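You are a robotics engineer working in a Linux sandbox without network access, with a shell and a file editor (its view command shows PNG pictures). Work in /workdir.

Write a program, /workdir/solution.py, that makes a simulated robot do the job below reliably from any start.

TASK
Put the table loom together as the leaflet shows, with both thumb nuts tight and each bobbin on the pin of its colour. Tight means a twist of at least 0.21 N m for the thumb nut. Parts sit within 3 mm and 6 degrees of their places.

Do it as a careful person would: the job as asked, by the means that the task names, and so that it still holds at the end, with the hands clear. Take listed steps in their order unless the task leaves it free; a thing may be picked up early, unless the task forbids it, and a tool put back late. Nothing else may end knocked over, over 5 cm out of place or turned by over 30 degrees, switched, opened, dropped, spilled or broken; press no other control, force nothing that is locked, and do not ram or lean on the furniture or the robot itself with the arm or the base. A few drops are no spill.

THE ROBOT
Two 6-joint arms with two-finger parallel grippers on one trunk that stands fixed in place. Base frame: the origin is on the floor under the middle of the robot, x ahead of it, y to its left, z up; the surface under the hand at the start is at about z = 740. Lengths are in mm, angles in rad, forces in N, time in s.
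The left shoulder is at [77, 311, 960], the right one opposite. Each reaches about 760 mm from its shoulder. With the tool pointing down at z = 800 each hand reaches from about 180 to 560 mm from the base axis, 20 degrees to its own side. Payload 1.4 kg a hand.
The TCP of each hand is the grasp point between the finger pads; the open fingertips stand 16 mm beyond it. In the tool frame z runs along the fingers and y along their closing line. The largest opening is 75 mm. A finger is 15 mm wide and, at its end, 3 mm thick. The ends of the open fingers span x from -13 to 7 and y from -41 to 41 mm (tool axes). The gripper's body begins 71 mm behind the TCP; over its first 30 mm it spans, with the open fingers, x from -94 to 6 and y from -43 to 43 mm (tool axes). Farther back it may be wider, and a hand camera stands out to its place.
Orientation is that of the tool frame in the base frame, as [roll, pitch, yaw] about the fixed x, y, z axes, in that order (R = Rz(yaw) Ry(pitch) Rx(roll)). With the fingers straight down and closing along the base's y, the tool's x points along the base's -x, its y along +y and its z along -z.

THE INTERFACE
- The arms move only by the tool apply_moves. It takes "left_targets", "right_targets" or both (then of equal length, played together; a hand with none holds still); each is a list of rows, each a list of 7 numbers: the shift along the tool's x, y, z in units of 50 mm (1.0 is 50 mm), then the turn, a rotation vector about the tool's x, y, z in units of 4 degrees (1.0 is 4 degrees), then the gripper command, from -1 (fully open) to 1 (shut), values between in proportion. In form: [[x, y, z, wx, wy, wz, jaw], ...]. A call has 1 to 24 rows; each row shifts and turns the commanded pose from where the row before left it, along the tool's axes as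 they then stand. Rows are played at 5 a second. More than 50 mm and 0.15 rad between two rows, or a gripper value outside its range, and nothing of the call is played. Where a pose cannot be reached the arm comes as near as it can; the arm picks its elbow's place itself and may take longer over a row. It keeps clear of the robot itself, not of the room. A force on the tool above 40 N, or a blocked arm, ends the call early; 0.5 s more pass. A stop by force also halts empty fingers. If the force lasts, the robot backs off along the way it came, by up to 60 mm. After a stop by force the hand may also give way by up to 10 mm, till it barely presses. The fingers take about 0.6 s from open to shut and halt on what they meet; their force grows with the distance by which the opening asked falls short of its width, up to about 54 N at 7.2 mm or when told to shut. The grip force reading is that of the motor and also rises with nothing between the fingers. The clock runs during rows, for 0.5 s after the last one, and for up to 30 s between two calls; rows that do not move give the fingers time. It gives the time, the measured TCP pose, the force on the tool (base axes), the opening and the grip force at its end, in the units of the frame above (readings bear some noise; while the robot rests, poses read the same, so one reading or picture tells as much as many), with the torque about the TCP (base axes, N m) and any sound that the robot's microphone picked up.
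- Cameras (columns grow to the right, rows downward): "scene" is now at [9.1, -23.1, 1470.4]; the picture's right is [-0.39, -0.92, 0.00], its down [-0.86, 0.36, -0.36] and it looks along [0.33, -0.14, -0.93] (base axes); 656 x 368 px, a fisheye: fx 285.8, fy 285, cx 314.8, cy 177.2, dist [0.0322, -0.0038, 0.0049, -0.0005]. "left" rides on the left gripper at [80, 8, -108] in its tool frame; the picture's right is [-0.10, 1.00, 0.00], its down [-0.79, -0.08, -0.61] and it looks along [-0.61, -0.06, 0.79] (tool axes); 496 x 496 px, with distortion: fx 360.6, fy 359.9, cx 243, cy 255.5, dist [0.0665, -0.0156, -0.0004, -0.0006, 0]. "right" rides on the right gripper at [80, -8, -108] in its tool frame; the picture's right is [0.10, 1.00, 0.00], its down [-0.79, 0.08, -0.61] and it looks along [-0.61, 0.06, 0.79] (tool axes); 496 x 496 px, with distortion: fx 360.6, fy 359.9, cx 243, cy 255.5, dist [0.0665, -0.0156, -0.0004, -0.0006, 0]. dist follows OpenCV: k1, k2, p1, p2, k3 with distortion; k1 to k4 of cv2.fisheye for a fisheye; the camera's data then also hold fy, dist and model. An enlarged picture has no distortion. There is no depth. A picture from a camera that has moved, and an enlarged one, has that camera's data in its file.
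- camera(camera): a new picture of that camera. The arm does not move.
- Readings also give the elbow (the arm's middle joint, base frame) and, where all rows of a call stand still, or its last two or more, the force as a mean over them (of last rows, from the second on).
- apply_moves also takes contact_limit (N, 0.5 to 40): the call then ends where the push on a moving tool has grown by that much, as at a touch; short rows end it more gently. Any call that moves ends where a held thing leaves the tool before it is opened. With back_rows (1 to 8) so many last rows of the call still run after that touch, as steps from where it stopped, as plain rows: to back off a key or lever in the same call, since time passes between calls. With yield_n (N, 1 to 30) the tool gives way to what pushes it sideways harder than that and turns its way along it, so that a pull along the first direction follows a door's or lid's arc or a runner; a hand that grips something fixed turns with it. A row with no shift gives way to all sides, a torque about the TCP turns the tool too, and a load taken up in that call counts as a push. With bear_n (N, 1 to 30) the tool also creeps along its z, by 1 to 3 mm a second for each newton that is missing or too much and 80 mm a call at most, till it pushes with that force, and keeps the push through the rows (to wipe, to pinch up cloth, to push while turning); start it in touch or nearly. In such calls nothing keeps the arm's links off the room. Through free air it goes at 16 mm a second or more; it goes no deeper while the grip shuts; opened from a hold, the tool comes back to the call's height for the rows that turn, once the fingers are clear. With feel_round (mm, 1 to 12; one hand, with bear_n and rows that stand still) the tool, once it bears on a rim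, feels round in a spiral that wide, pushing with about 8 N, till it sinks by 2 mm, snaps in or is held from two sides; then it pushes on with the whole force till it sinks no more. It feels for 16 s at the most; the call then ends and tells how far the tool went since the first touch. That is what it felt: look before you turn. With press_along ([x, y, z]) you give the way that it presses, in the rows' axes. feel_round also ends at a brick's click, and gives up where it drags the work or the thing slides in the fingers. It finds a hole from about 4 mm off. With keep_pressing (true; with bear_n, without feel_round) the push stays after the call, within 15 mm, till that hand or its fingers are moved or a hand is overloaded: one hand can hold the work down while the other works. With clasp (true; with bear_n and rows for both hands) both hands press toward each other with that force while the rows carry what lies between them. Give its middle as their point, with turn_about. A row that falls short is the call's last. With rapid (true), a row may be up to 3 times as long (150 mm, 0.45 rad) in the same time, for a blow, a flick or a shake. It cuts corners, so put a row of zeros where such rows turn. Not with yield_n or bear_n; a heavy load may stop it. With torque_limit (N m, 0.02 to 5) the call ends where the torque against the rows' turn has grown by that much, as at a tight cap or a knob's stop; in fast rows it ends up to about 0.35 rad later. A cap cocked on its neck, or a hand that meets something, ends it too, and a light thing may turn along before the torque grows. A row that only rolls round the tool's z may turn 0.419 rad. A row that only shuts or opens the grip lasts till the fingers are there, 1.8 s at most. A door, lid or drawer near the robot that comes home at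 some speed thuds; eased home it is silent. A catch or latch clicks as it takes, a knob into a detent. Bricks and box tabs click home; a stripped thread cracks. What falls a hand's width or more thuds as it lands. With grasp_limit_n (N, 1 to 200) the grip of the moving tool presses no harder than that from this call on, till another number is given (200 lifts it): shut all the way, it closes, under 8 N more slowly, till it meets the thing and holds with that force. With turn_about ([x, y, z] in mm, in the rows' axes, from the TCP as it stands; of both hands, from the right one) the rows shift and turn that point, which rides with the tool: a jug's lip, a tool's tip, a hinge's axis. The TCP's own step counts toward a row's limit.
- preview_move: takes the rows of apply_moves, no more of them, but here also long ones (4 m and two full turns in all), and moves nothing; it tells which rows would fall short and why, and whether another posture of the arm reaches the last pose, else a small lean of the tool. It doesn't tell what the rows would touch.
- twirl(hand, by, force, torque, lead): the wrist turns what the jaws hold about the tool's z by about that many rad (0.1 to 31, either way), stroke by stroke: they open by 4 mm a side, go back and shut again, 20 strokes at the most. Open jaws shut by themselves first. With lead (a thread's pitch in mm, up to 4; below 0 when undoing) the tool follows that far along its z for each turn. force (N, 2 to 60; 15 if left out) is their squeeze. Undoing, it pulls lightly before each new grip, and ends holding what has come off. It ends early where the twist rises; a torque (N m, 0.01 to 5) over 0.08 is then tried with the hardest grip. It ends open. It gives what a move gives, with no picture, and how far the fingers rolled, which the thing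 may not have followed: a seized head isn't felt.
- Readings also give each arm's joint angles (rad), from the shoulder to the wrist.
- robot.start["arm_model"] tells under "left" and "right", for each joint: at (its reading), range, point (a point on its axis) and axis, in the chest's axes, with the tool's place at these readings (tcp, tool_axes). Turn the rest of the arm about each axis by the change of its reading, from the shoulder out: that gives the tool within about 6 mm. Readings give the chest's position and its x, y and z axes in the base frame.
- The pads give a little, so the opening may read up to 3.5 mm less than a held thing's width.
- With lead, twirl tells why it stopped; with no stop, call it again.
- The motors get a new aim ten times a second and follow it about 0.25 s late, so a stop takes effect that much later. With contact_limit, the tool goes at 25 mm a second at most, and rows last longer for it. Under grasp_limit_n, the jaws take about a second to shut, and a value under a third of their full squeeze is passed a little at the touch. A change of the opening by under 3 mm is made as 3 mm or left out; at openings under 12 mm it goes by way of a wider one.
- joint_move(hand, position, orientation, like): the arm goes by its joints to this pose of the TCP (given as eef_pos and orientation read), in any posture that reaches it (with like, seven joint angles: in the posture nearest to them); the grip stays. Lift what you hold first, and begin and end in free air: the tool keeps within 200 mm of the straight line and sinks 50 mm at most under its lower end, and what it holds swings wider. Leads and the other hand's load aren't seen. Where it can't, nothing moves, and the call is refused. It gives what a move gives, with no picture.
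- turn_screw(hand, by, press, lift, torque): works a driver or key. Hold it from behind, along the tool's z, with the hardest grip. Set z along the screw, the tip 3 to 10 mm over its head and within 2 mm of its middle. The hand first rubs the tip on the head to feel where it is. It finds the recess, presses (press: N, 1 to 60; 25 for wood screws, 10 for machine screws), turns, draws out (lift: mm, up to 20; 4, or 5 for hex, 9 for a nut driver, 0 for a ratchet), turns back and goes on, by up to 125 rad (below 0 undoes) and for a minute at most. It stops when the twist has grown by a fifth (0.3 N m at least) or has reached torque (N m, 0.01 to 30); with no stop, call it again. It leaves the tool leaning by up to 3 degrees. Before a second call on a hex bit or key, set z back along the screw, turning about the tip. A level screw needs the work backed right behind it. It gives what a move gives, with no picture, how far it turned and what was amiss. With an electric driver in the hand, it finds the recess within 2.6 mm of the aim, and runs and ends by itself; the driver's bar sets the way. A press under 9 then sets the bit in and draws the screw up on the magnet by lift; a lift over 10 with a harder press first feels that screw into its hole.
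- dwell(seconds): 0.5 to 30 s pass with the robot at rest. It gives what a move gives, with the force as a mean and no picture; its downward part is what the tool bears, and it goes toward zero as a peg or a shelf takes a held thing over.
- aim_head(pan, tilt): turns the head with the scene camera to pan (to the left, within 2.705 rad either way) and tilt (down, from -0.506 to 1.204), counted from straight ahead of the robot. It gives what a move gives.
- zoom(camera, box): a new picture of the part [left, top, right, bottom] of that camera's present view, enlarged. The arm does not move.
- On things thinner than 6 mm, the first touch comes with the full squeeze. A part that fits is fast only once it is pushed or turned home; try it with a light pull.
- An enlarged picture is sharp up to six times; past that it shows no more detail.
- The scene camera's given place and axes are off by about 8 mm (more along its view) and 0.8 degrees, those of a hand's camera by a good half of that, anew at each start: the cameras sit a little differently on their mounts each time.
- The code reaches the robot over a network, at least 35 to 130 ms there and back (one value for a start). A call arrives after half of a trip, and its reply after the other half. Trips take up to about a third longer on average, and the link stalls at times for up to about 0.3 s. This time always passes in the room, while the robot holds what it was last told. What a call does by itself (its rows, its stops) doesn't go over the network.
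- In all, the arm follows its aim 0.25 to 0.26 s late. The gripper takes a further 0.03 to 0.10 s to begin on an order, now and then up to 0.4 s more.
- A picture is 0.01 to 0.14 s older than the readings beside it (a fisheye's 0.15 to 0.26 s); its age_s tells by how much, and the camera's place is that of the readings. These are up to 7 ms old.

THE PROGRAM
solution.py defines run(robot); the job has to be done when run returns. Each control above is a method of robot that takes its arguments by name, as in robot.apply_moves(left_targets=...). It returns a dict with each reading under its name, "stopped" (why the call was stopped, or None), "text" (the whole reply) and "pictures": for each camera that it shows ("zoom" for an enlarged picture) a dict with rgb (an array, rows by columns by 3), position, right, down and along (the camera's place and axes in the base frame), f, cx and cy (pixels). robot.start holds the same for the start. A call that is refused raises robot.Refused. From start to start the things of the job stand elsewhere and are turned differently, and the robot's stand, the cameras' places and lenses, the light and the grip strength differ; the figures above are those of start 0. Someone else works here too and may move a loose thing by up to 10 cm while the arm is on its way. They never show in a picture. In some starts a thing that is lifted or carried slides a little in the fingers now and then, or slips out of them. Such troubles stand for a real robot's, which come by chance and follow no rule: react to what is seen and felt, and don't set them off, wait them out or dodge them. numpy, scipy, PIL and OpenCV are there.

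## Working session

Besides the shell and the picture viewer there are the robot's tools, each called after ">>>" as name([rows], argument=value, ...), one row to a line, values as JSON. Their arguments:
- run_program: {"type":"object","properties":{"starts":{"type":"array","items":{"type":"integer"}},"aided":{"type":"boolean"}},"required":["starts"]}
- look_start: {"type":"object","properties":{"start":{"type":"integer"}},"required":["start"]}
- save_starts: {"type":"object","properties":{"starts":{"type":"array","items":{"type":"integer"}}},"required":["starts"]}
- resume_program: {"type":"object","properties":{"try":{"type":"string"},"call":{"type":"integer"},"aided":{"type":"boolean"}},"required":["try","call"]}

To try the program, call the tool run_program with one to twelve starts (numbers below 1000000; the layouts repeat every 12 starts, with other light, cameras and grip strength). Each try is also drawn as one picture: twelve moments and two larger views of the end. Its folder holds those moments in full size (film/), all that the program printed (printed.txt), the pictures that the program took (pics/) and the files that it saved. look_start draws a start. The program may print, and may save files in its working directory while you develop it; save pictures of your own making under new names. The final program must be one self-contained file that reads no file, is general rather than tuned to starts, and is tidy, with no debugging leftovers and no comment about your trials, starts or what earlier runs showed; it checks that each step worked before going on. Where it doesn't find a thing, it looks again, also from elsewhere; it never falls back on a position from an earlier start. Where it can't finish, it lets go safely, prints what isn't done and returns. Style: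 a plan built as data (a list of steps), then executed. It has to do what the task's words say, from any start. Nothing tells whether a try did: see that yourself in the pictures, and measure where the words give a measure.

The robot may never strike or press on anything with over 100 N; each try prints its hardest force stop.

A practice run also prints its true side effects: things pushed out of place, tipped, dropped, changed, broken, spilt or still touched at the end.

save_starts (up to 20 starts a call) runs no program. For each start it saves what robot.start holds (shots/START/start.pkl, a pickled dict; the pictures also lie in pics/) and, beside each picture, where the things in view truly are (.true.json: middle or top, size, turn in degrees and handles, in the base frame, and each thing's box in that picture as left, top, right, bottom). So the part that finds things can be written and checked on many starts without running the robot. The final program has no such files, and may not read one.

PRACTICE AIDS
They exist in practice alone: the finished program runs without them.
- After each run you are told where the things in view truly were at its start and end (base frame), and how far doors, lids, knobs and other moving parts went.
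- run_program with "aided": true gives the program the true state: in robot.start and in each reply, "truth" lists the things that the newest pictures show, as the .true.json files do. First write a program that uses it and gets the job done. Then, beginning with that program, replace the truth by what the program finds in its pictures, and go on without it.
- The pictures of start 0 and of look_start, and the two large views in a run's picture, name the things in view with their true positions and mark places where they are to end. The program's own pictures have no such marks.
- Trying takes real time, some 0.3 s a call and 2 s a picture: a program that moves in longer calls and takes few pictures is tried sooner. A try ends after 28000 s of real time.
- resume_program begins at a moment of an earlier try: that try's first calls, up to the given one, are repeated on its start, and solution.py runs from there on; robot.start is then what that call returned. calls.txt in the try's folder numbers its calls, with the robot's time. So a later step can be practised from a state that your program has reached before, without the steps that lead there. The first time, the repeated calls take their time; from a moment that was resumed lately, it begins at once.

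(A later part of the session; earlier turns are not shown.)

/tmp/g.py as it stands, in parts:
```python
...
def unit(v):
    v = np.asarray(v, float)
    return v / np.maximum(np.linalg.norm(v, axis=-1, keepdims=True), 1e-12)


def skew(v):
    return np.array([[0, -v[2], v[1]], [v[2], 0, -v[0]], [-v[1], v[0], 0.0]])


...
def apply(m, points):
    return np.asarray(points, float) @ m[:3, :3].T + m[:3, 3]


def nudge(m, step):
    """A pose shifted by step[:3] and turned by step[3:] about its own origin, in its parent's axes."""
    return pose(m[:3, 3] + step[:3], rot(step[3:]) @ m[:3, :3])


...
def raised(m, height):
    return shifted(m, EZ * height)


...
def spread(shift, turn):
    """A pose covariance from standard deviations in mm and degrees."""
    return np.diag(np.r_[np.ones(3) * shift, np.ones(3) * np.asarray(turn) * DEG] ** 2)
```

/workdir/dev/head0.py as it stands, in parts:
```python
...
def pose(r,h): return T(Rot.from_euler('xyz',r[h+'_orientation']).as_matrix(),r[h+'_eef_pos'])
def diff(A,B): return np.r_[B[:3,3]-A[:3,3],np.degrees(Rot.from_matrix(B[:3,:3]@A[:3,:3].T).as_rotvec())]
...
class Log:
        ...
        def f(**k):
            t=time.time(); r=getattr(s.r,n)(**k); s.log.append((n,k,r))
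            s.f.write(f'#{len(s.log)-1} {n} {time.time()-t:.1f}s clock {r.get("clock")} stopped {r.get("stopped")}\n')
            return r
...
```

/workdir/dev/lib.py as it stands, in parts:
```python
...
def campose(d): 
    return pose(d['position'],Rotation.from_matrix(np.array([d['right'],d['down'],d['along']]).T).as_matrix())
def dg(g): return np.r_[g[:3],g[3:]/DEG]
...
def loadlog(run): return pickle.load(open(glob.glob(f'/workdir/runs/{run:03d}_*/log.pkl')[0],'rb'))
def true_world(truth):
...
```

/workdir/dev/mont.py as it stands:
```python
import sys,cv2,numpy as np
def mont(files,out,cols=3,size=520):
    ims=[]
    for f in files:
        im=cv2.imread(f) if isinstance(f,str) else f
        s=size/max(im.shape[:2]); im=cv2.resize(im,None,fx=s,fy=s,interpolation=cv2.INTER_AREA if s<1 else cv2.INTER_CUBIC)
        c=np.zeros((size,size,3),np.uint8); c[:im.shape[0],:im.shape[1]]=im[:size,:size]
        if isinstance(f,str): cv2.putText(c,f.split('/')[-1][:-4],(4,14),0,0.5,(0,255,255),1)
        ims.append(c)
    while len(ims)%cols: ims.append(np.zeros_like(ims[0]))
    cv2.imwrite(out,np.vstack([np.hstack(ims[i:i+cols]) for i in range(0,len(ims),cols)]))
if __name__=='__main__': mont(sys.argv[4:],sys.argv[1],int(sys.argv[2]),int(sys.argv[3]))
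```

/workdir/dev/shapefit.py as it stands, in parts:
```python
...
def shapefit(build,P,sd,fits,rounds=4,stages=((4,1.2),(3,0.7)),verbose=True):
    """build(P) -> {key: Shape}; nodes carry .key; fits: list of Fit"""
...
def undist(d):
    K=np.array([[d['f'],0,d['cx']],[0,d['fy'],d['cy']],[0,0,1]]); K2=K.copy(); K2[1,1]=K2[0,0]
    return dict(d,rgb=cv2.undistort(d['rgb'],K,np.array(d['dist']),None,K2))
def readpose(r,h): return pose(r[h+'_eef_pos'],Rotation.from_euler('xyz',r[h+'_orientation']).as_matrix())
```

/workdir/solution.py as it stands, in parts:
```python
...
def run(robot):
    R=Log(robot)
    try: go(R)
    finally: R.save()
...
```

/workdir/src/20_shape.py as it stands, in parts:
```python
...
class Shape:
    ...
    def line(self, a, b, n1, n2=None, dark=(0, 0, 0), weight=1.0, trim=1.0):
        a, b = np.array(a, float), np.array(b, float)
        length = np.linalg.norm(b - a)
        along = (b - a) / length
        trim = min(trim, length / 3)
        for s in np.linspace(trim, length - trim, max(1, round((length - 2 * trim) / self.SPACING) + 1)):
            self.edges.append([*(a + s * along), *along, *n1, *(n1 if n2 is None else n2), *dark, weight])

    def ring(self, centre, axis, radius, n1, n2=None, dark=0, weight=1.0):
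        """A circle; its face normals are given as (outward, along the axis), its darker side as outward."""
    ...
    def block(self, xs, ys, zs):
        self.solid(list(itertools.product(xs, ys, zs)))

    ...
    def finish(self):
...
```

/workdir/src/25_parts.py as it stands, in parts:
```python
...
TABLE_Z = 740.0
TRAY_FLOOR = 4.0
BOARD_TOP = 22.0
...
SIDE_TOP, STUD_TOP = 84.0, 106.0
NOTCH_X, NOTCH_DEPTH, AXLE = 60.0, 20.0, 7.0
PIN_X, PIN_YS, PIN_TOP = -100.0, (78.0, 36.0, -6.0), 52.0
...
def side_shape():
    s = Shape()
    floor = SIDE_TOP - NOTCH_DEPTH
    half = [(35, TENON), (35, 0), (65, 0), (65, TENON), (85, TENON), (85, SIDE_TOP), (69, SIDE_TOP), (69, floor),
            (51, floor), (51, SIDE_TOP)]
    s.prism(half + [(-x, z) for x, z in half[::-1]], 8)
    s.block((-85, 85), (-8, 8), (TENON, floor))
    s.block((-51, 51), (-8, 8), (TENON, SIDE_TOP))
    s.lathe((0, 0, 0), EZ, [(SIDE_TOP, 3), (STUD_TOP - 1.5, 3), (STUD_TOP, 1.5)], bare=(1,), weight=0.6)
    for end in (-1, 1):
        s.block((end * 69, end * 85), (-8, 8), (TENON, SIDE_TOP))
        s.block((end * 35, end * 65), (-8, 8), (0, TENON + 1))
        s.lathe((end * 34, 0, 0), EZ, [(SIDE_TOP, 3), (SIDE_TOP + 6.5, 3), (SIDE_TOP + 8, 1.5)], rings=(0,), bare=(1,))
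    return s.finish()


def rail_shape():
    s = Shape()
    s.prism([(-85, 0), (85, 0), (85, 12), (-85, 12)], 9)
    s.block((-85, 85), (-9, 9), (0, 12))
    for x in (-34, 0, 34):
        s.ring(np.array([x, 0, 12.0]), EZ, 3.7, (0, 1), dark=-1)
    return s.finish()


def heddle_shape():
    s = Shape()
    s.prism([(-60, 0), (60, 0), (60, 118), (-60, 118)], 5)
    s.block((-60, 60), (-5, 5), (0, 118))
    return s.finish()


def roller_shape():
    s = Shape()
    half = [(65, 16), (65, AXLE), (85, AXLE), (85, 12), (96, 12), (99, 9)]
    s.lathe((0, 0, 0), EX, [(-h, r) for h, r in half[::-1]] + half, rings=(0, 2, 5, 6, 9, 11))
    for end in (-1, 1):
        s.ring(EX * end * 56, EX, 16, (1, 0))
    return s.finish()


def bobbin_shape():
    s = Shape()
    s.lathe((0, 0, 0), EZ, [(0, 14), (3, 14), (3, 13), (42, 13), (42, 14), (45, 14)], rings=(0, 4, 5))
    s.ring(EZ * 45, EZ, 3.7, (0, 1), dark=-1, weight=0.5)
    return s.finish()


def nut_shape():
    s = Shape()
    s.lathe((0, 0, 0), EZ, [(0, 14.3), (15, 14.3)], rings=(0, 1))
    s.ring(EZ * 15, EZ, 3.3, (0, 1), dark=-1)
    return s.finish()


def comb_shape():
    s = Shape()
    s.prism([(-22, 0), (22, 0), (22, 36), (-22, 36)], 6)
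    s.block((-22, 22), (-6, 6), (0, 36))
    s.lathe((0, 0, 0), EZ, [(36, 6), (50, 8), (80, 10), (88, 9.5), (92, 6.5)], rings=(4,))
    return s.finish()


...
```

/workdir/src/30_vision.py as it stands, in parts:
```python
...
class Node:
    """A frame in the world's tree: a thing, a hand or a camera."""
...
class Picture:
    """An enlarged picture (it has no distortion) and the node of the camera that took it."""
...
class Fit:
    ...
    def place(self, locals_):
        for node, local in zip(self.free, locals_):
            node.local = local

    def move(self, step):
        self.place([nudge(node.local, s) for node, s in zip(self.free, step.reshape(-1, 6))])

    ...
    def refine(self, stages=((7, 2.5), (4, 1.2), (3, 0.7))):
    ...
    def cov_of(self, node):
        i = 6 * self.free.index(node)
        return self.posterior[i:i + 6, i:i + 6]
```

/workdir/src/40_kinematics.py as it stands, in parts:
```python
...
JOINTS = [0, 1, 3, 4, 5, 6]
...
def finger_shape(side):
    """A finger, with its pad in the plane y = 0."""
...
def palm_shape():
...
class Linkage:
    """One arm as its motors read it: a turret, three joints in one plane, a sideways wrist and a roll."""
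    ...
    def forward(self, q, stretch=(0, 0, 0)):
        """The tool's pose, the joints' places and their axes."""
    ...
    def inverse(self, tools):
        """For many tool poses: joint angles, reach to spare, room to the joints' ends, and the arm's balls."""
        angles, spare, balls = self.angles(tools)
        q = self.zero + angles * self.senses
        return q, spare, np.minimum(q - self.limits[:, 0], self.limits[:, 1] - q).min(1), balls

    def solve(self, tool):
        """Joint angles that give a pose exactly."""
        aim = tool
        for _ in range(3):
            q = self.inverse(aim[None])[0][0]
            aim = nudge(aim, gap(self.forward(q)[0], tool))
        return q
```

View /tmp/a.png

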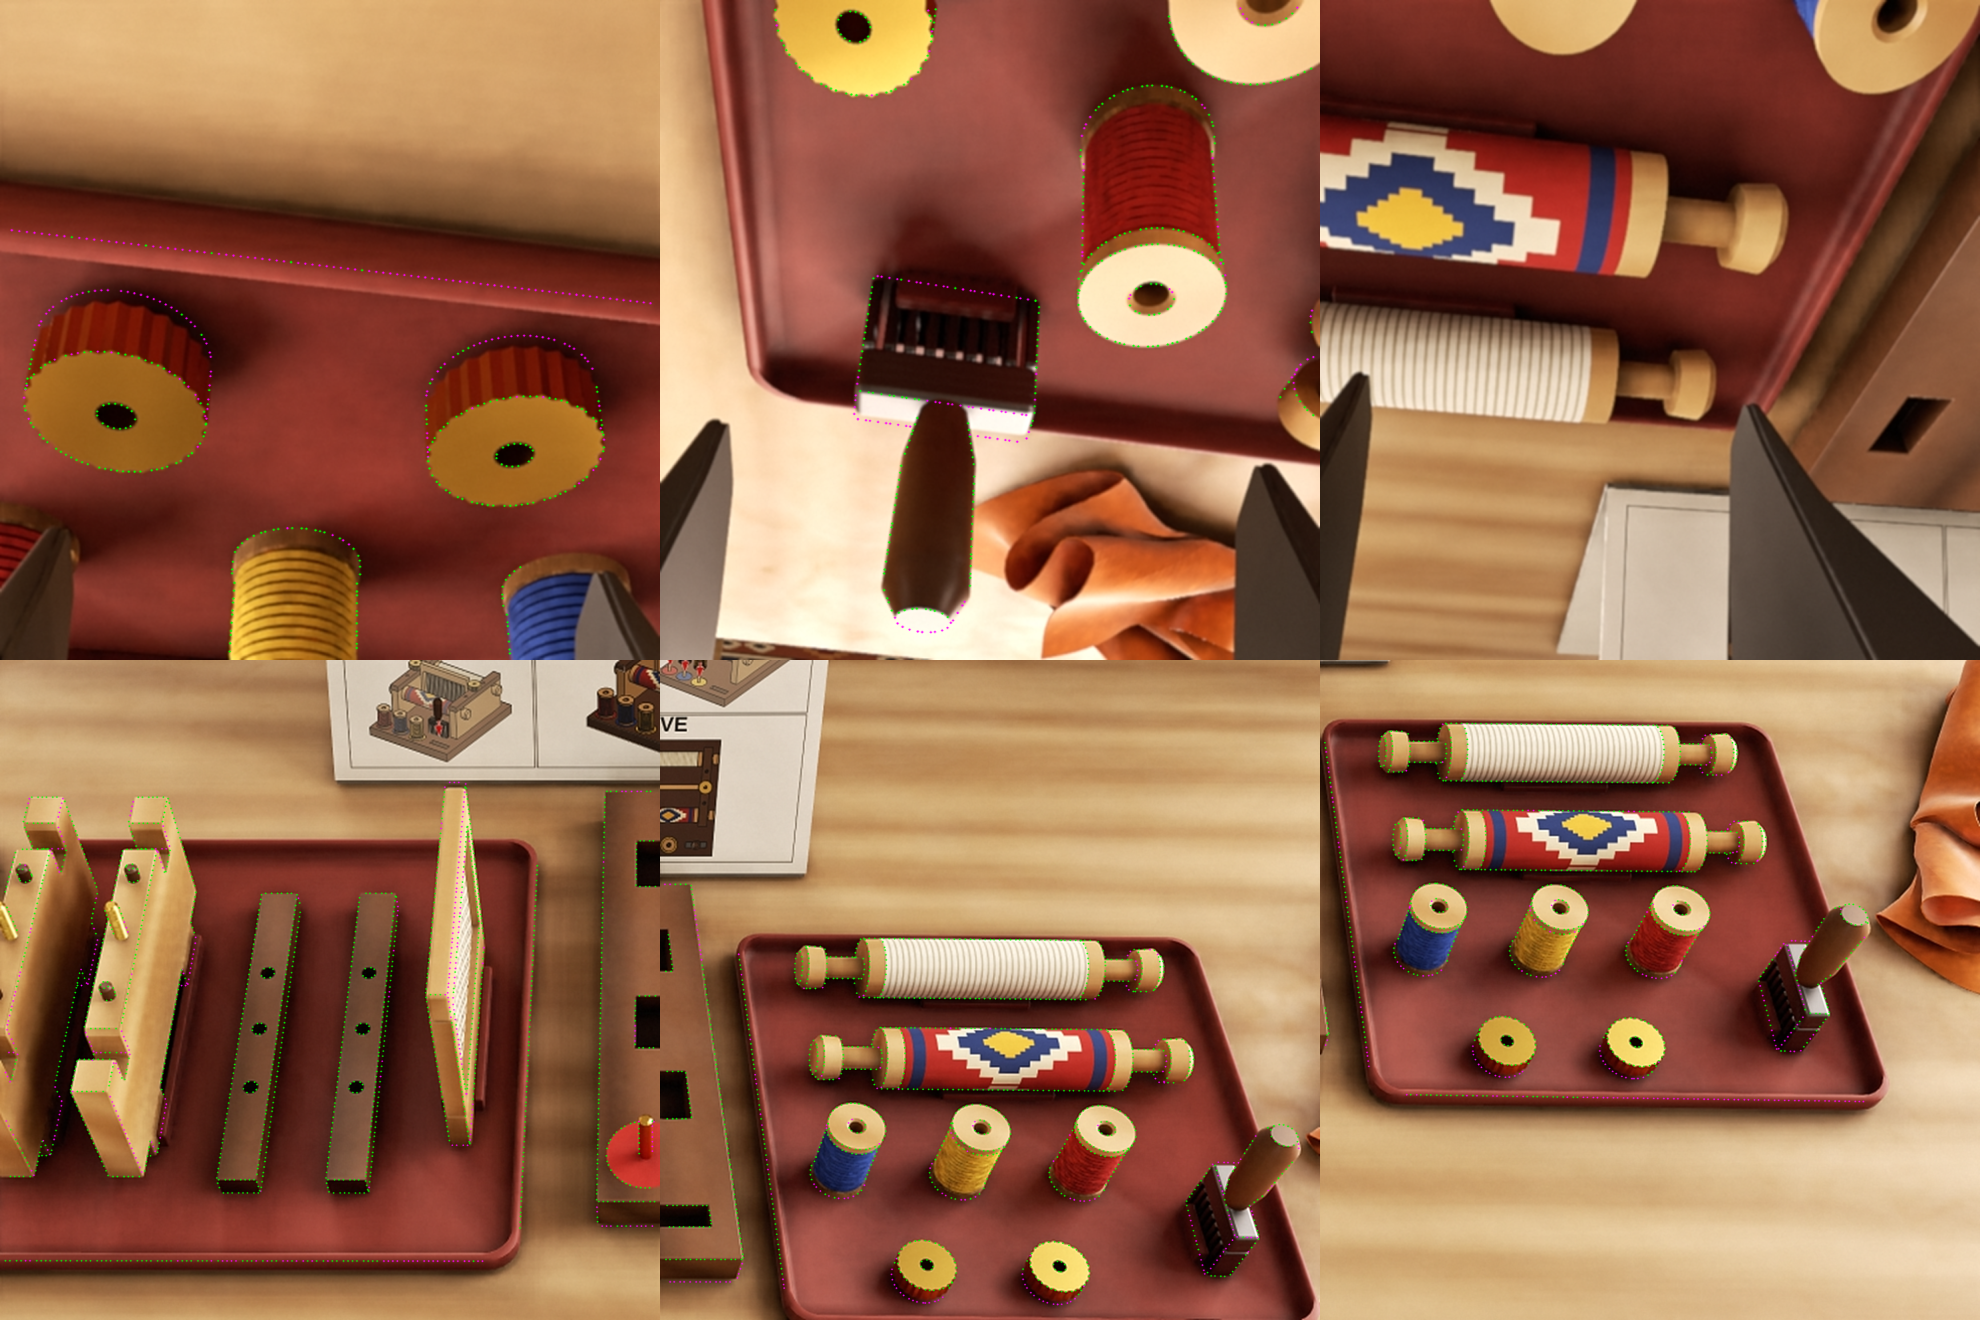

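```bash
cd /workdir && python3 - <<'E'
s=open('src/25_parts.py').read()
s=s.replace("TRAY_FLOOR = 4.0","TRAY_FLOOR = 3.6").replace("60.0, 20.0, 7.0","60.0, 19.0, 6.0")
s=s.replace("""(85, SIDE_TOP), (69, SIDE_TOP), (69, floor),
            (51, floor), (51, SIDE_TOP)]""","""(85, SIDE_TOP), (68.2, SIDE_TOP), (68.2, floor),
            (51.8, floor), (51.8, SIDE_TOP)]""").replace("(-51, 51)","(-51.8, 51.8)").replace("end * 69,","end * 68.2,")
s=s.replace("[(SIDE_TOP, 3), (SIDE_TOP + 6.5, 3), (SIDE_TOP + 8, 1.5)], rings=(0,), bare=(1,))","[(SIDE_TOP, 3), (SIDE_TOP + 7, 3), (SIDE_TOP + 8, 2)], rings=(0,), bare=(1,))")
s=s.replace("EZ, 3.7, (0, 1), dark=-1)\n    return s.finish()\n\n\ndef heddle","EZ, 3.3, (0, 1), dark=-1)\n    return s.finish()\n\n\ndef heddle")
s=s.replace("""    s.block((-60, 60), (-5, 5), (0, 118))
""","""    s.block((-60, 60), (-5, 5), (0, 118))
    window = [(-51, 26.3), (51, 26.3), (51, 100.3), (-51, 100.3)]
    for side, (a, b) in itertools.product((-1, 1), zip(window, np.roll(window, 1, 0))):
        s.line((a[0], side * 5, a[1]), (b[0], side * 5, b[1]), side * EY, weight=0.3)
""")
s=s.replace("[(65, 16), (65, AXLE), (85, AXLE), (85, 12), (96, 12), (99, 9)]","[(64, 16.3), (64, AXLE), (86, AXLE), (86, 11.7), (96, 11.7), (99, 9)]").replace("rings=(0, 2, 5, 6, 9, 11)","rings=(0, 2, 3, 4, 5, 6, 7, 8, 9, 11)").replace("s.ring(EX * end * 56, EX, 16,","s.ring(EX * end * 55, EX, 16.3,")
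s=s.replace("[(0, 14), (3, 14), (3, 13), (42, 13), (42, 14), (45, 14)]","[(0, 14.1), (4.2, 14.1), (4.2, 13.5), (41, 13.5), (41, 14.1), (45, 14.1)]").replace("s.ring(EZ * 45, EZ, 3.7,","s.ring(EZ * 45, EZ, 4.5,")
s=s.replace("[(0, 14.3), (15, 14.3)], rings=(0, 1))","[(0, 8), (4, 8), (4, 14.2), (15, 14.2)], rings=(2, 3), bare=(0,))").replace("s.ring(EZ * 15, EZ, 3.3,","s.ring(EZ * 15, EZ, 3.0,")
s=s.replace("[(36, 6), (50, 8), (80, 10), (88, 9.5), (92, 6.5)]","[(36, 6), (52, 8.8), (84, 9.9), (92, 6.1)]").replace("(92, 6.1)], rings=(4,))","(92, 6.1)], rings=(3,))")
open('src/25_parts.py','w').write(s)
s=open('src/40_kinematics.py').read()
s+='''

class Calibration:
    """Where the tool truly is at given joint readings: a Kalman filter on the arm's errors, fed by pictures."""
    OFFSETS, SAG, STRETCH, BASE, TOOL, DRIFT, SLACK = np.split(np.arange(36), [6, 9, 12, 18, 24, 30])
    SPREAD = np.r_[[0.02] * 6, [0.012] * 3, [1.5] * 3, [5] * 3, [0.8 * DEG] * 3, [1] * 3, [0.6 * DEG] * 3,
                   [0.8] * 3, [0.2 * DEG] * 3, 0.002, [0.0007] * 5]

    def __init__(self, link):
        self.link = link
        self.state, self.cov = np.zeros(36), np.diag(self.SPREAD ** 2)

    def predict(self, q):
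        """The tool's true pose, and how it moves with the errors (the first six: with the joints)."""
        x = self.state
        tool, points, axes = self.link.forward(q)
        masses = np.array([points[2], points[3], apply(tool, (-44, 0, -120))])
        load = np.array([-np.cross(masses[i - 1:] - points[i], EZ).sum(0) @ axes[i] for i in (1, 2, 3)])
        load /= (900, 550, 190)
        true = q + x[self.OFFSETS] + x[self.SLACK] + np.r_[0, x[self.SAG] * load, 0, 0]
        tool, points, axes = self.link.forward(true, x[self.STRETCH])
        at, frame, none = tool[:3, 3], tool[:3, :3], np.zeros((3, 3))
        joints = np.vstack([np.cross(axes, at - points).T, axes.T])
        links = unit(np.diff(points[1:5], axis=0)).T
        slopes = np.hstack([joints, joints[:, 1:4] * load, np.vstack([links, none]),
                            np.block([[np.eye(3), -skew(at - points[0])], [none, np.eye(3)]]),
                            np.block([[frame, none], [none, frame]]), np.eye(6), joints])
        return nudge(tool, slopes[:, 12:30] @ x[12:30]), slopes

    def aim(self, goal):
        """The joint readings at which the tool truly has a pose, or comes nearest to it."""
        q = self.link.inverse(goal[None])[0][0] - self.state[self.OFFSETS]
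        scale = np.r_[1, 1, 1, 200, 200, 200]
        for _ in range(8):
            q = self.link.within(q)
            tool, slopes = self.predict(q)
            miss, slopes = gap(tool, goal) * scale, slopes[:, :6] * scale[:, None]
            if np.abs(miss).max() < 0.03:
                break
            q = q + np.linalg.solve(slopes.T @ slopes + 20 * np.eye(6), slopes.T @ miss)
        return self.link.within(q)

    def moved(self, change):
        """What holds only for one place fades as the joints move."""
        keep = np.ones(36)
        keep[self.DRIFT] = 0.96 * np.exp(-np.linalg.norm(change) / 0.8)
        keep[self.SLACK] = 0.3
        self.state *= keep
        self.cov = self.cov * np.outer(keep, keep) + np.diag((1 - keep ** 2) * self.SPREAD ** 2)

    def doubt(self, q):
        slopes = self.predict(q)[1]
        return slopes @ self.cov @ slopes.T + spread(0.1, 0.03)

    def learn(self, q, seen, cov):
        """Take over a pose and its covariance that a fit has made of the predicted ones."""
        tool, slopes = self.predict(q)
        gain = self.cov @ slopes.T @ np.linalg.inv(self.doubt(q))
        self.cov = self.cov - gain @ (self.doubt(q) - cov) @ gain.T
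        self.state = self.state + gain @ gap(tool, seen)
'''
s=s.replace('''    def solve(self, tool):''','''    def within(self, q):
        """Joint angles kept off their ends, and the elbow off its straight place."""
        low = self.limits[:, 0] + 0.02
        low[2] = self.zero[2] + 0.14
        return np.clip(q, low, self.limits[:, 1] - 0.02)

    def solve(self, tool):''')
open('src/40_kinematics.py','w').write(s)
E
cat > /tmp/v.py <<'E'
exec(open('/workdir/dev/lib.py').read()); exec(open('/workdir/dev/shapefit.py').read())
L4=loadlog(4); FG={s:finger_shape(s) for s in(-1,1)}; palm=palm_shape()
np.set_printoptions(precision=1)
for st in (0,12):
    L=pickle.load(open(f'/workdir/runs/005_start{st}/log.pkl','rb')); S=L[0][2]
    W=true_world(L4[10][2]['truth'])+[n for n in true_world(L4[38][2]['truth']) if 'frame' in n.name]
    for n in W:
        if 'tray' not in n.name and 'board' not in n.name: n.local=raised(n.local,-0.4)
    cam=Node('scene',campose(L[3][2]['pictures']['zoom']),cov=spread(8,0.8))
    pics=[Picture(L[i][2]['pictures']['zoom'],cam) for i in range(3,8)]
    Fit(pics,W,[cam],W).run(); Fit(pics,W,[cam]+[n for n in W if 'board' not in n.name],W).refine()
    chest=pose(S['chest position'],np.array(S['chest axes']).T)
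    C={h:Calibration(Linkage(S['arm_model'][h],chest)) for h in('left','right')}; cams={}; last={}
    for h in C:
        d=undist(S['pictures'][h]); c=Node('c',inv(readpose(S,h))@campose(d),cov=spread(3.3,0.5))
        fg=[Node('f',pose((0,s*S[h+'_width']/2,0)),FG[s]) for s in(-1,1)]
        Fit([Picture(d,c)],fg,[c],fg).run(); cams[h]=c.local
    for i,(n,k,r) in enumerate(L):
        if n=='zoom' and k['camera']!='scene':
            h=k['camera']; m=L[i-1][2]; c=C[h]; q=c.link.solve(readpose(m,h))
            c.moved(q-last.get(h,q)); last[h]=q
            hand=Node('hand',c.predict(q)[0],palm,cov=c.doubt(q),margin=3); pr=hand.local
            fg=[Node('f',pose((0,s*m[h+'_width']/2,0)),FG[s],hand,margin=1.5) for s in(-1,1)]
            t=time.time(); f=Fit([Picture(r['pictures']['zoom'],Node('cam',cams[h],parent=hand))],W,[hand],W+[hand]+fg).run()
            sup=sum(p.weight[np.abs(p.miss)<1].sum() for p in f.probes)/max(1,sum(p.weight.sum() for p in f.probes))
            g=gap(pr,hand.local)
            if st==0 and (h=='left' or i<90) or sup<.5 : print(st,h,i,'innov',dg(g),'chi',round(np.sqrt(g@np.linalg.solve(hand.cov,g)),1),'sup',round(sup,2),sum(map(len,f.probes)),'dq',(q-np.array(m[h+'_joint angles'])[JOINTS])*1000,round(time.time()-t,2))
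            c.learn(q,hand.local,f.cov_of(hand))
    for h,c in C.items():
        print(st,h,'off',c.state[:6]*1000,'sag',c.state[6:9]*1000,'str',c.state[9:12],'base',dg(c.state[12:18]),'tool',dg(c.state[18:24]),'zero',c.link.zero*1000)
        t=time.time(); G=c.predict(q)[0]; q2=c.aim(G); print('  aim',(q2-q)*1000,time.time()-t)
E
time python3 /tmp/v.py
```

```text
0 right 10 innov [-1.6 -2.5 -1.9  0.2  0.6  1. ] chi 1.0 sup 0.75 783 dq [ 0.9  0.  -1.8  0.8 -1.2  0. ] 0.49
0 right 12 innov [ 0.3 -0.1 -0.9  0.6  0.2 -0.3] chi 1.5 sup 0.76 617 dq [-0.8 -1.1  4.2 -2.9 -1.7 -0.6] 0.42
0 right 14 innov [ 1.5  0.  -0.6 -0.3  0.5  0.5] chi 2.8 sup 0.74 808 dq [ 0.2 -2.1  1.6 -0.5 -2.1 -0.9] 0.5
0 right 16 innov [-0.5  1.4  0.5  0.1  0.   0.1] chi 1.2 sup 0.72 746 dq [1.1 0.5 0.7 0.1 0.1 0.4] 0.31
0 right 18 innov [-0.1 -0.1 -0.8 -0.   0.1  0. ] chi 1.5 sup 0.72 746 dq [ 0.5 -2.   3.9 -2.8 -0.9  0.6] 0.32
0 right 20 innov [-0.8 -0.  -0.3 -0.2 -0.1  0.1] chi 1.0 sup 0.81 1022 dq [-0.7 -0.4 -0.1  0.5 -1.9 -0.9] 0.41
0 right 22 innov [ 0.2 -0.4 -0.4  0.1  0.2  0.1] chi 1.2 sup 0.72 724 dq [-0.8 -0.5  1.4 -2.5 -0.6  1. ] 0.34
0 right 24 innov [-0.4 -1.4 -0.6 -0.3 -0.3  0.1] chi 1.8 sup 0.85 793 dq [-0.5 -2.3  2.8 -2.  -0.6  1.5] 0.38
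0 right 26 innov [0.2 0.8 0.2 0.3 0.1 0.1] chi 1.7 sup 0.79 964 dq [-1.1 -0.4  1.1 -1.6 -1.   0.7] 0.44
0 right 28 innov [-0.   0.4  0.1  0.1  0.   0.1] chi 0.9 sup 0.79 968 dq [-1.9 -0.1  0.1 -0.2  0.2 -0.7] 0.63
0 right 30 innov [-0.3  0.6 -0.1  0.1  0.   0.1] chi 1.0 sup 0.76 982 dq [-0.8 -1.  -0.4 -0.5 -1.2  0.1] 0.41
0 right 32 innov [ 0.4 -1.   0.4  0.1  0.  -0.2] chi 2.0 sup 0.78 972 dq [0.7 1.  0.4 0.2 1.4 0.5] 0.4
0 right 34 innov [ 0.1  2.   2.1 -0.  -0.2  0.2] chi 2.4 sup 0.84 924 dq [ 0.1 -2.   5.6 -2.   0.  -0.1] 0.34
0 right 36 innov [ 0.2 -0.2 -0.7  0.1  0.   0. ] chi 0.8 sup 0.79 909 dq [ 0.9  0.1 -0.1  0.2  0.1 -0.7] 0.42
0 right 38 innov [-1.7  0.6 -0.1 -0.1 -0.1  0.1] chi 1.6 sup 0.83 826 dq [ 0.8 -0.3  1.8 -1.7  1.5  0.8] 0.39
0 right 40 innov [-0.3 -0.7 -0.6 -0.1  0.2 -0.1] chi 1.1 sup 0.72 624 dq [-0.4  1.9 -3.   0.8  0.5 -1.8] 0.34
0 right 42 innov [-0.1  0.1 -0.4  0.   0.1  0.1] chi 0.8 sup 0.73 620 dq [ 0.2 -2.9  5.7 -4.4  1.3  1. ] 0.33
0 right 44 innov [ 0.8 -0.5  0.2  0.2  0.  -0. ] chi 1.3 sup 0.69 777 dq [ 0.5 -1.1  1.1 -0.5  1.2  0.5] 0.49
0 right 46 innov [ 0.5 -1.1  0.5 -0.2 -0.2 -0.1] chi 1.8 sup 0.79 777 dq [ 0.5  0.9 -3.3  1.4 -0.9 -0.1] 0.48
0 right 48 innov [-0.6  1.8 -0.1  0.3  0.1  0.3] chi 2.1 sup 0.76 963 dq [-0.4 -1.4  0.6 -1.3 -1.8 -0.9] 0.46
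0 right 50 innov [ 0.5  0.7  0.4 -0.2  0.3 -0. ] chi 1.7 sup 0.72 939 dq [ 0.8 -0.8  1.6 -1.3  0.6 -0.1] 0.39
0 right 52 innov [-0.   0.7 -0.7 -0.   0.2  0. ] chi 2.0 sup 0.75 929 dq [ 0.6  0.2  0.6  0.8  1.2 -0.9] 0.35
0 right 54 innov [ 0.2  0.7  0.2  0.  -0.   0.1] chi 1.2 sup 0.74 904 dq [-1.  -1.3  3.3 -1.8  1.  -0.1] 0.35
0 right 56 innov [ 0.6 -1.   0.   0.   0.  -0.2] chi 1.6 sup 0.71 950 dq [-1.3 -0.1 -0.3  1.5  1.3 -0.9] 0.37
0 left 61 innov [-2.2 -1.3  4.1 -0.2 -1.7  1.2] chi 1.7 sup 0.89 708 dq [-0.8  0.6 -2.3  1.2 -0.7 -0.6] 0.4
0 left 63 innov [ 0.5 -1.8 -0.2 -0.1 -0.2 -0.2] chi 1.4 sup 0.85 1055 dq [-0.7  1.6 -2.8  2.1 -1.5 -1. ] 0.46
0 left 65 innov [-0.2  1.7  0.3 -0.3 -0.2  0.2] chi 1.8 sup 0.85 1074 dq [ 0.1 -0.2 -1.1  1.4  0.7 -0.2] 0.42
0 left 67 innov [-0.4 -1.5  1.  -0.4 -0.4 -0.4] chi 2.3 sup 0.84 903 dq [-0.4 -0.9  0.5  1.   0.3  0.5] 0.36
0 left 69 innov [ 0.1  0.8  0.6 -0.  -0.   0.2] chi 1.6 sup 0.85 912 dq [ 0.2 -0.1  0.3 -1.3 -0.8  0.3] 0.35
0 left 71 innov [ 0.2  1.8 -0.2  0.   0.1  0.1] chi 1.4 sup 0.8 914 dq [-0.2 -1.3  1.  -0.9  1.6  1.6] 0.4
0 left 73 innov [ 0.2  0.1  0.6  0.1 -0.2  0.2] chi 1.2 sup 0.89 849 dq [ 1.   0.1  2.  -0.7  0.4  0.4] 0.4
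0 left 75 innov [ 1.3 -0.4 -1.  -0.3 -0.2 -0.1] chi 1.9 sup 0.82 793 dq [-0.9 -1.8  1.2 -1.  -1.8 -0.7] 0.33
0 left 77 innov [-0.1  0.9 -0.9  0.2  0.1  0.2] chi 1.4 sup 0.87 703 dq [-0.9  0.9 -1.3  0.2 -0.9 -1.2] 0.39
0 left 79 innov [-1.1 -1.6  0.1 -0.1 -0.  -0.2] chi 1.8 sup 0.88 710 dq [ 0.3 -0.1  0.2  0.1  1.4  0.1] 0.38
0 left 81 innov [-1.3 -1.5 -0.5  0.1  0.1 -0.2] chi 1.9 sup 0.86 738 dq [-0.5 -1.2  1.7 -2.2 -0.9 -0.6] 0.43
0 left 83 innov [ 1.   1.3  0.4 -0.1 -0.   0.2] chi 1.7 sup 0.88 664 dq [-0.3 -0.1  0.8 -0.7  0.7 -0.3] 0.39
0 left 85 innov [-0.4 -0.6  0.5 -0.  -0.1 -0.1] chi 0.9 sup 0.87 717 dq [ 0.9 -1.9  3.  -1.6 -1.5 -0.2] 0.35
0 left 87 innov [-0.9 -1.7 -0.9 -0.1  0.1 -0.2] chi 1.7 sup 0.78 901 dq [ 0.2 -1.7  1.2 -0.6 -1.1 -0. ] 0.35
0 left 89 innov [ 0.6 -0.3  0.  -0.  -0.  -0. ] chi 0.9 sup 0.87 948 dq [ 1.4 -2.   1.7 -0.4 -0.2  0.3] 0.34
0 left 91 innov [-0.9 -0.8  0.5  0.1 -0.  -0. ] chi 1.3 sup 0.85 913 dq [-0.6 -0.4 -0.6  1.4  0.1  1.3] 0.38
0 left 93 innov [-0.5 -0.9 -0.2  0.   0.1 -0.1] chi 1.1 sup 0.86 904 dq [-0.2  0.5  1.2 -0.8 -0.4  1.2] 0.39
0 left 95 innov [-0.   1.1  0.5 -0.1  0.1  0. ] chi 1.2 sup 0.9 672 dq [ 0.6  0.3  0.7 -0.5  0.6  0.5] 0.38
0 left 97 innov [-0.   0.6 -0.4 -0.1 -0.1  0.1] chi 0.9 sup 0.82 960 dq [-0.6  1.  -1.1  1.2  0.5  1.1] 0.36
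0 left 99 innov [-0.4 -1.5 -0.7 -0.  -0.1 -0.2] chi 1.6 sup 0.85 1063 dq [ 0.4 -0.5  0.5 -0.9  0.1  0.4] 0.4
0 left 101 innov [ 0.3  1.3 -0.2  0.2 -0.   0.2] chi 1.6 sup 0.85 690 dq [ 0.5 -0.6  2.5 -2.   0.5  0.9] 0.34
0 left 103 innov [-0.6 -0.5 -0.3  0.1  0.  -0.1] chi 0.9 sup 0.84 689 dq [-1.6 -1.5  2.8 -2.2 -0.7  0. ] 0.37
0 left 105 innov [-0.9 -1.  -0.3  0.   0.  -0.1] chi 1.3 sup 0.85 695 dq [ 0.3 -0.4  0.   0.3  1.2  0.9] 0.38
0 left 107 innov [ 0.8  0.9  0.1 -0.  -0.   0.1] chi 1.0 sup 0.87 678 dq [ 0.3 -1.7  1.4 -1.5  0.8  0.4] 0.38
0 left off [  0.6  -6.5   6.9 -35.2   3.7  15.7] sag [4.2 3.8 7.6] str [ 0.3 -1.2 -0.2] base [-5.1 -0.1 -2.5  0.1 -0.8 -0. ] tool [ 0.3 -0.3 -0.8 -0.1  0.2 -0.2] zero [   0.1 1570.7  240.4 -240.1 1570.8    0. ]
  aim [ 0. -0.  0. -0. -0.  0.] 0.002859354019165039
0 right off [ -4.7   8.6   8.8  12.3 -31.1 -16.7] sag [3.1 3.9 5.7] str [-0.7 -0.1 -1.4] base [ 7.  -1.2 -1.  -0.1 -1.1 -0.1] tool [-0.2  0.1 -0.8  0.4 -0.2 -0.3] zero [   0.1 1570.8  240.3 -240.3 1570.8    0. ]
  aim [ 0. -0.  0. -0. -0. -0.] 0.0026404857635498047
12 left 61 innov [0. 0. 0. 0. 0. 0.] chi 0.0 sup 0.0 0 dq [-0.4  3.3 -5.8  4.4 -0.6 -0.4] 0.08
12 left 63 innov [0. 0. 0. 0. 0. 0.] chi 0.0 sup 0.0 0 dq [-0.9  0.4  0.  -0.7 -0.8  0.4] 0.1
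12 left 65 innov [0. 0. 0. 0. 0. 0.] chi 0.0 sup 0.0 0 dq [-0.4  2.  -3.   1.1 -1.7 -1.5] 0.1
12 left 67 innov [0. 0. 0. 0. 0. 0.] chi 0.0 sup 0.0 0 dq [ 0.2  0.7 -1.7  0.1 -0.3  1.9] 0.08
12 left 69 innov [0. 0. 0. 0. 0. 0.] chi 0.0 sup 0.0 0 dq [ 0.7  0.8 -1.4  1.7 -0.3  1.2] 0.08
12 left 71 innov [0. 0. 0. 0. 0. 0.] chi 0.0 sup 0.0 0 dq [-0.1  1.4 -0.9  2.  -0.6 -0.8] 0.1
12 left 73 innov [0. 0. 0. 0. 0. 0.] chi 0.0 sup 0.0 0 dq [-0.3  1.3 -2.   1.3 -0.3  0.1] 0.1
12 left 75 innov [0. 0. 0. 0. 0. 0.] chi 0.0 sup 0.0 0 dq [-1.2  0.1 -0.5 -0.4  0.   0.5] 0.07
12 left 77 innov [0. 0. 0. 0. 0. 0.] chi 0.0 sup 0.0 0 dq [ 0.   0.  -1.   0.2  0.8  0.8] 0.07
12 left 79 innov [0. 0. 0. 0. 0. 0.] chi 0.0 sup 0.0 0 dq [ 0.1  1.3 -1.8  0.1 -0.8 -0.6] 0.08
12 left 81 innov [0. 0. 0. 0. 0. 0.] chi 0.0 sup 0.0 0 dq [ 0.2  0.   1.8 -2.7  1.6  0.7] 0.08
12 left 83 innov [0. 0. 0. 0. 0. 0.] chi 0.0 sup 0.0 0 dq [-0.7 -0.6 -0.3 -1.4 -2.4  0.4] 0.07
12 left 85 innov [0. 0. 0. 0. 0. 0.] chi 0.0 sup 0.0 0 dq [-0.7  0.8 -1.9 -0.   0.9  0.3] 0.08
12 left 87 innov [0. 0. 0. 0. 0. 0.] chi 0.0 sup 0.0 0 dq [-0.7 -0.2 -2.   0.5  0.2 -1.3] 0.07
12 left 89 innov [0. 0. 0. 0. 0. 0.] chi 0.0 sup 0.0 0 dq [-0.2  0.4 -1.9  1.7  0.7  0.1] 0.07
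12 left 91 innov [0. 0. 0. 0. 0. 0.] chi 0.0 sup 0.0 0 dq [-0.6 -0.6  0.1  0.  -0.4 -0.4] 0.08
12 left 93 innov [0. 0. 0. 0. 0. 0.] chi 0.0 sup 0.0 0 dq [-1.1  0.5  0.4 -0.5 -1.  -1. ] 0.08
12 left 95 innov [0. 0. 0. 0. 0. 0.] chi 0.0 sup 0.0 0 dq [-0.2  0.   1.3 -0.   0.2 -0.6] 0.08
12 left 97 innov [0. 0. 0. 0. 0. 0.] chi 0.0 sup 0.0 0 dq [-0.4  0.9 -2.5  2.   0.6  0.3] 0.07
12 left 99 innov [0. 0. 0. 0. 0. 0.] chi 0.0 sup 0.0 0 dq [ 0.3  2.2 -3.3  2.2  0.8  0.4] 0.08
12 left 101 innov [0. 0. 0. 0. 0. 0.] chi 0.0 sup 0.0 0 dq [-0.7  0.6  0.2 -1.3 -0.1  0.5] 0.08
12 left 103 innov [0. 0. 0. 0. 0. 0.] chi 0.0 sup 0.0 0 dq [-0.1 -0.2  1.7 -0.9  0.4 -0.2] 0.07
12 left 105 innov [0. 0. 0. 0. 0. 0.] chi 0.0 sup 0.0 0 dq [-0.6  0.7 -0.6  0.  -0.2  0.9] 0.07
12 left 107 innov [0. 0. 0. 0. 0. 0.] chi 0.0 sup 0.0 0 dq [-1.2  1.1 -1.7  0.1 -0.4 -0.8] 0.07
12 left off [0. 0. 0. 0. 0. 0.] sag [0. 0. 0.] str [0. 0. 0.] base [0. 0. 0. 0. 0. 0.] tool [0. 0. 0. 0. 0. 0.] zero [  -0.2 1571.   240.2 -240.3 1570.8   -0.1]
  aim [-0.  0. -0.  0. -0. -0.] 0.0020723342895507812
12 right off [ -4.3  14.4  -0.4  19.3 -30.7 -20.1] sag [1.7 3.1 7.8] str [-0.7  0.2 -1.9] base [ 6.6 -1.7 -1.6 -0.1 -1.  -0.1] tool [-0.3 -0.3 -0.6  0.2 -0.1 -0.2] zero [   0.2 1570.4  240.5 -240.1 1570.8    0. ]
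  aim [ 0. -0.  0. -0. -0.  0.] 0.0025763511657714844
real	0m37.772s
user	0m49.131s
sys	0m1.060s
```

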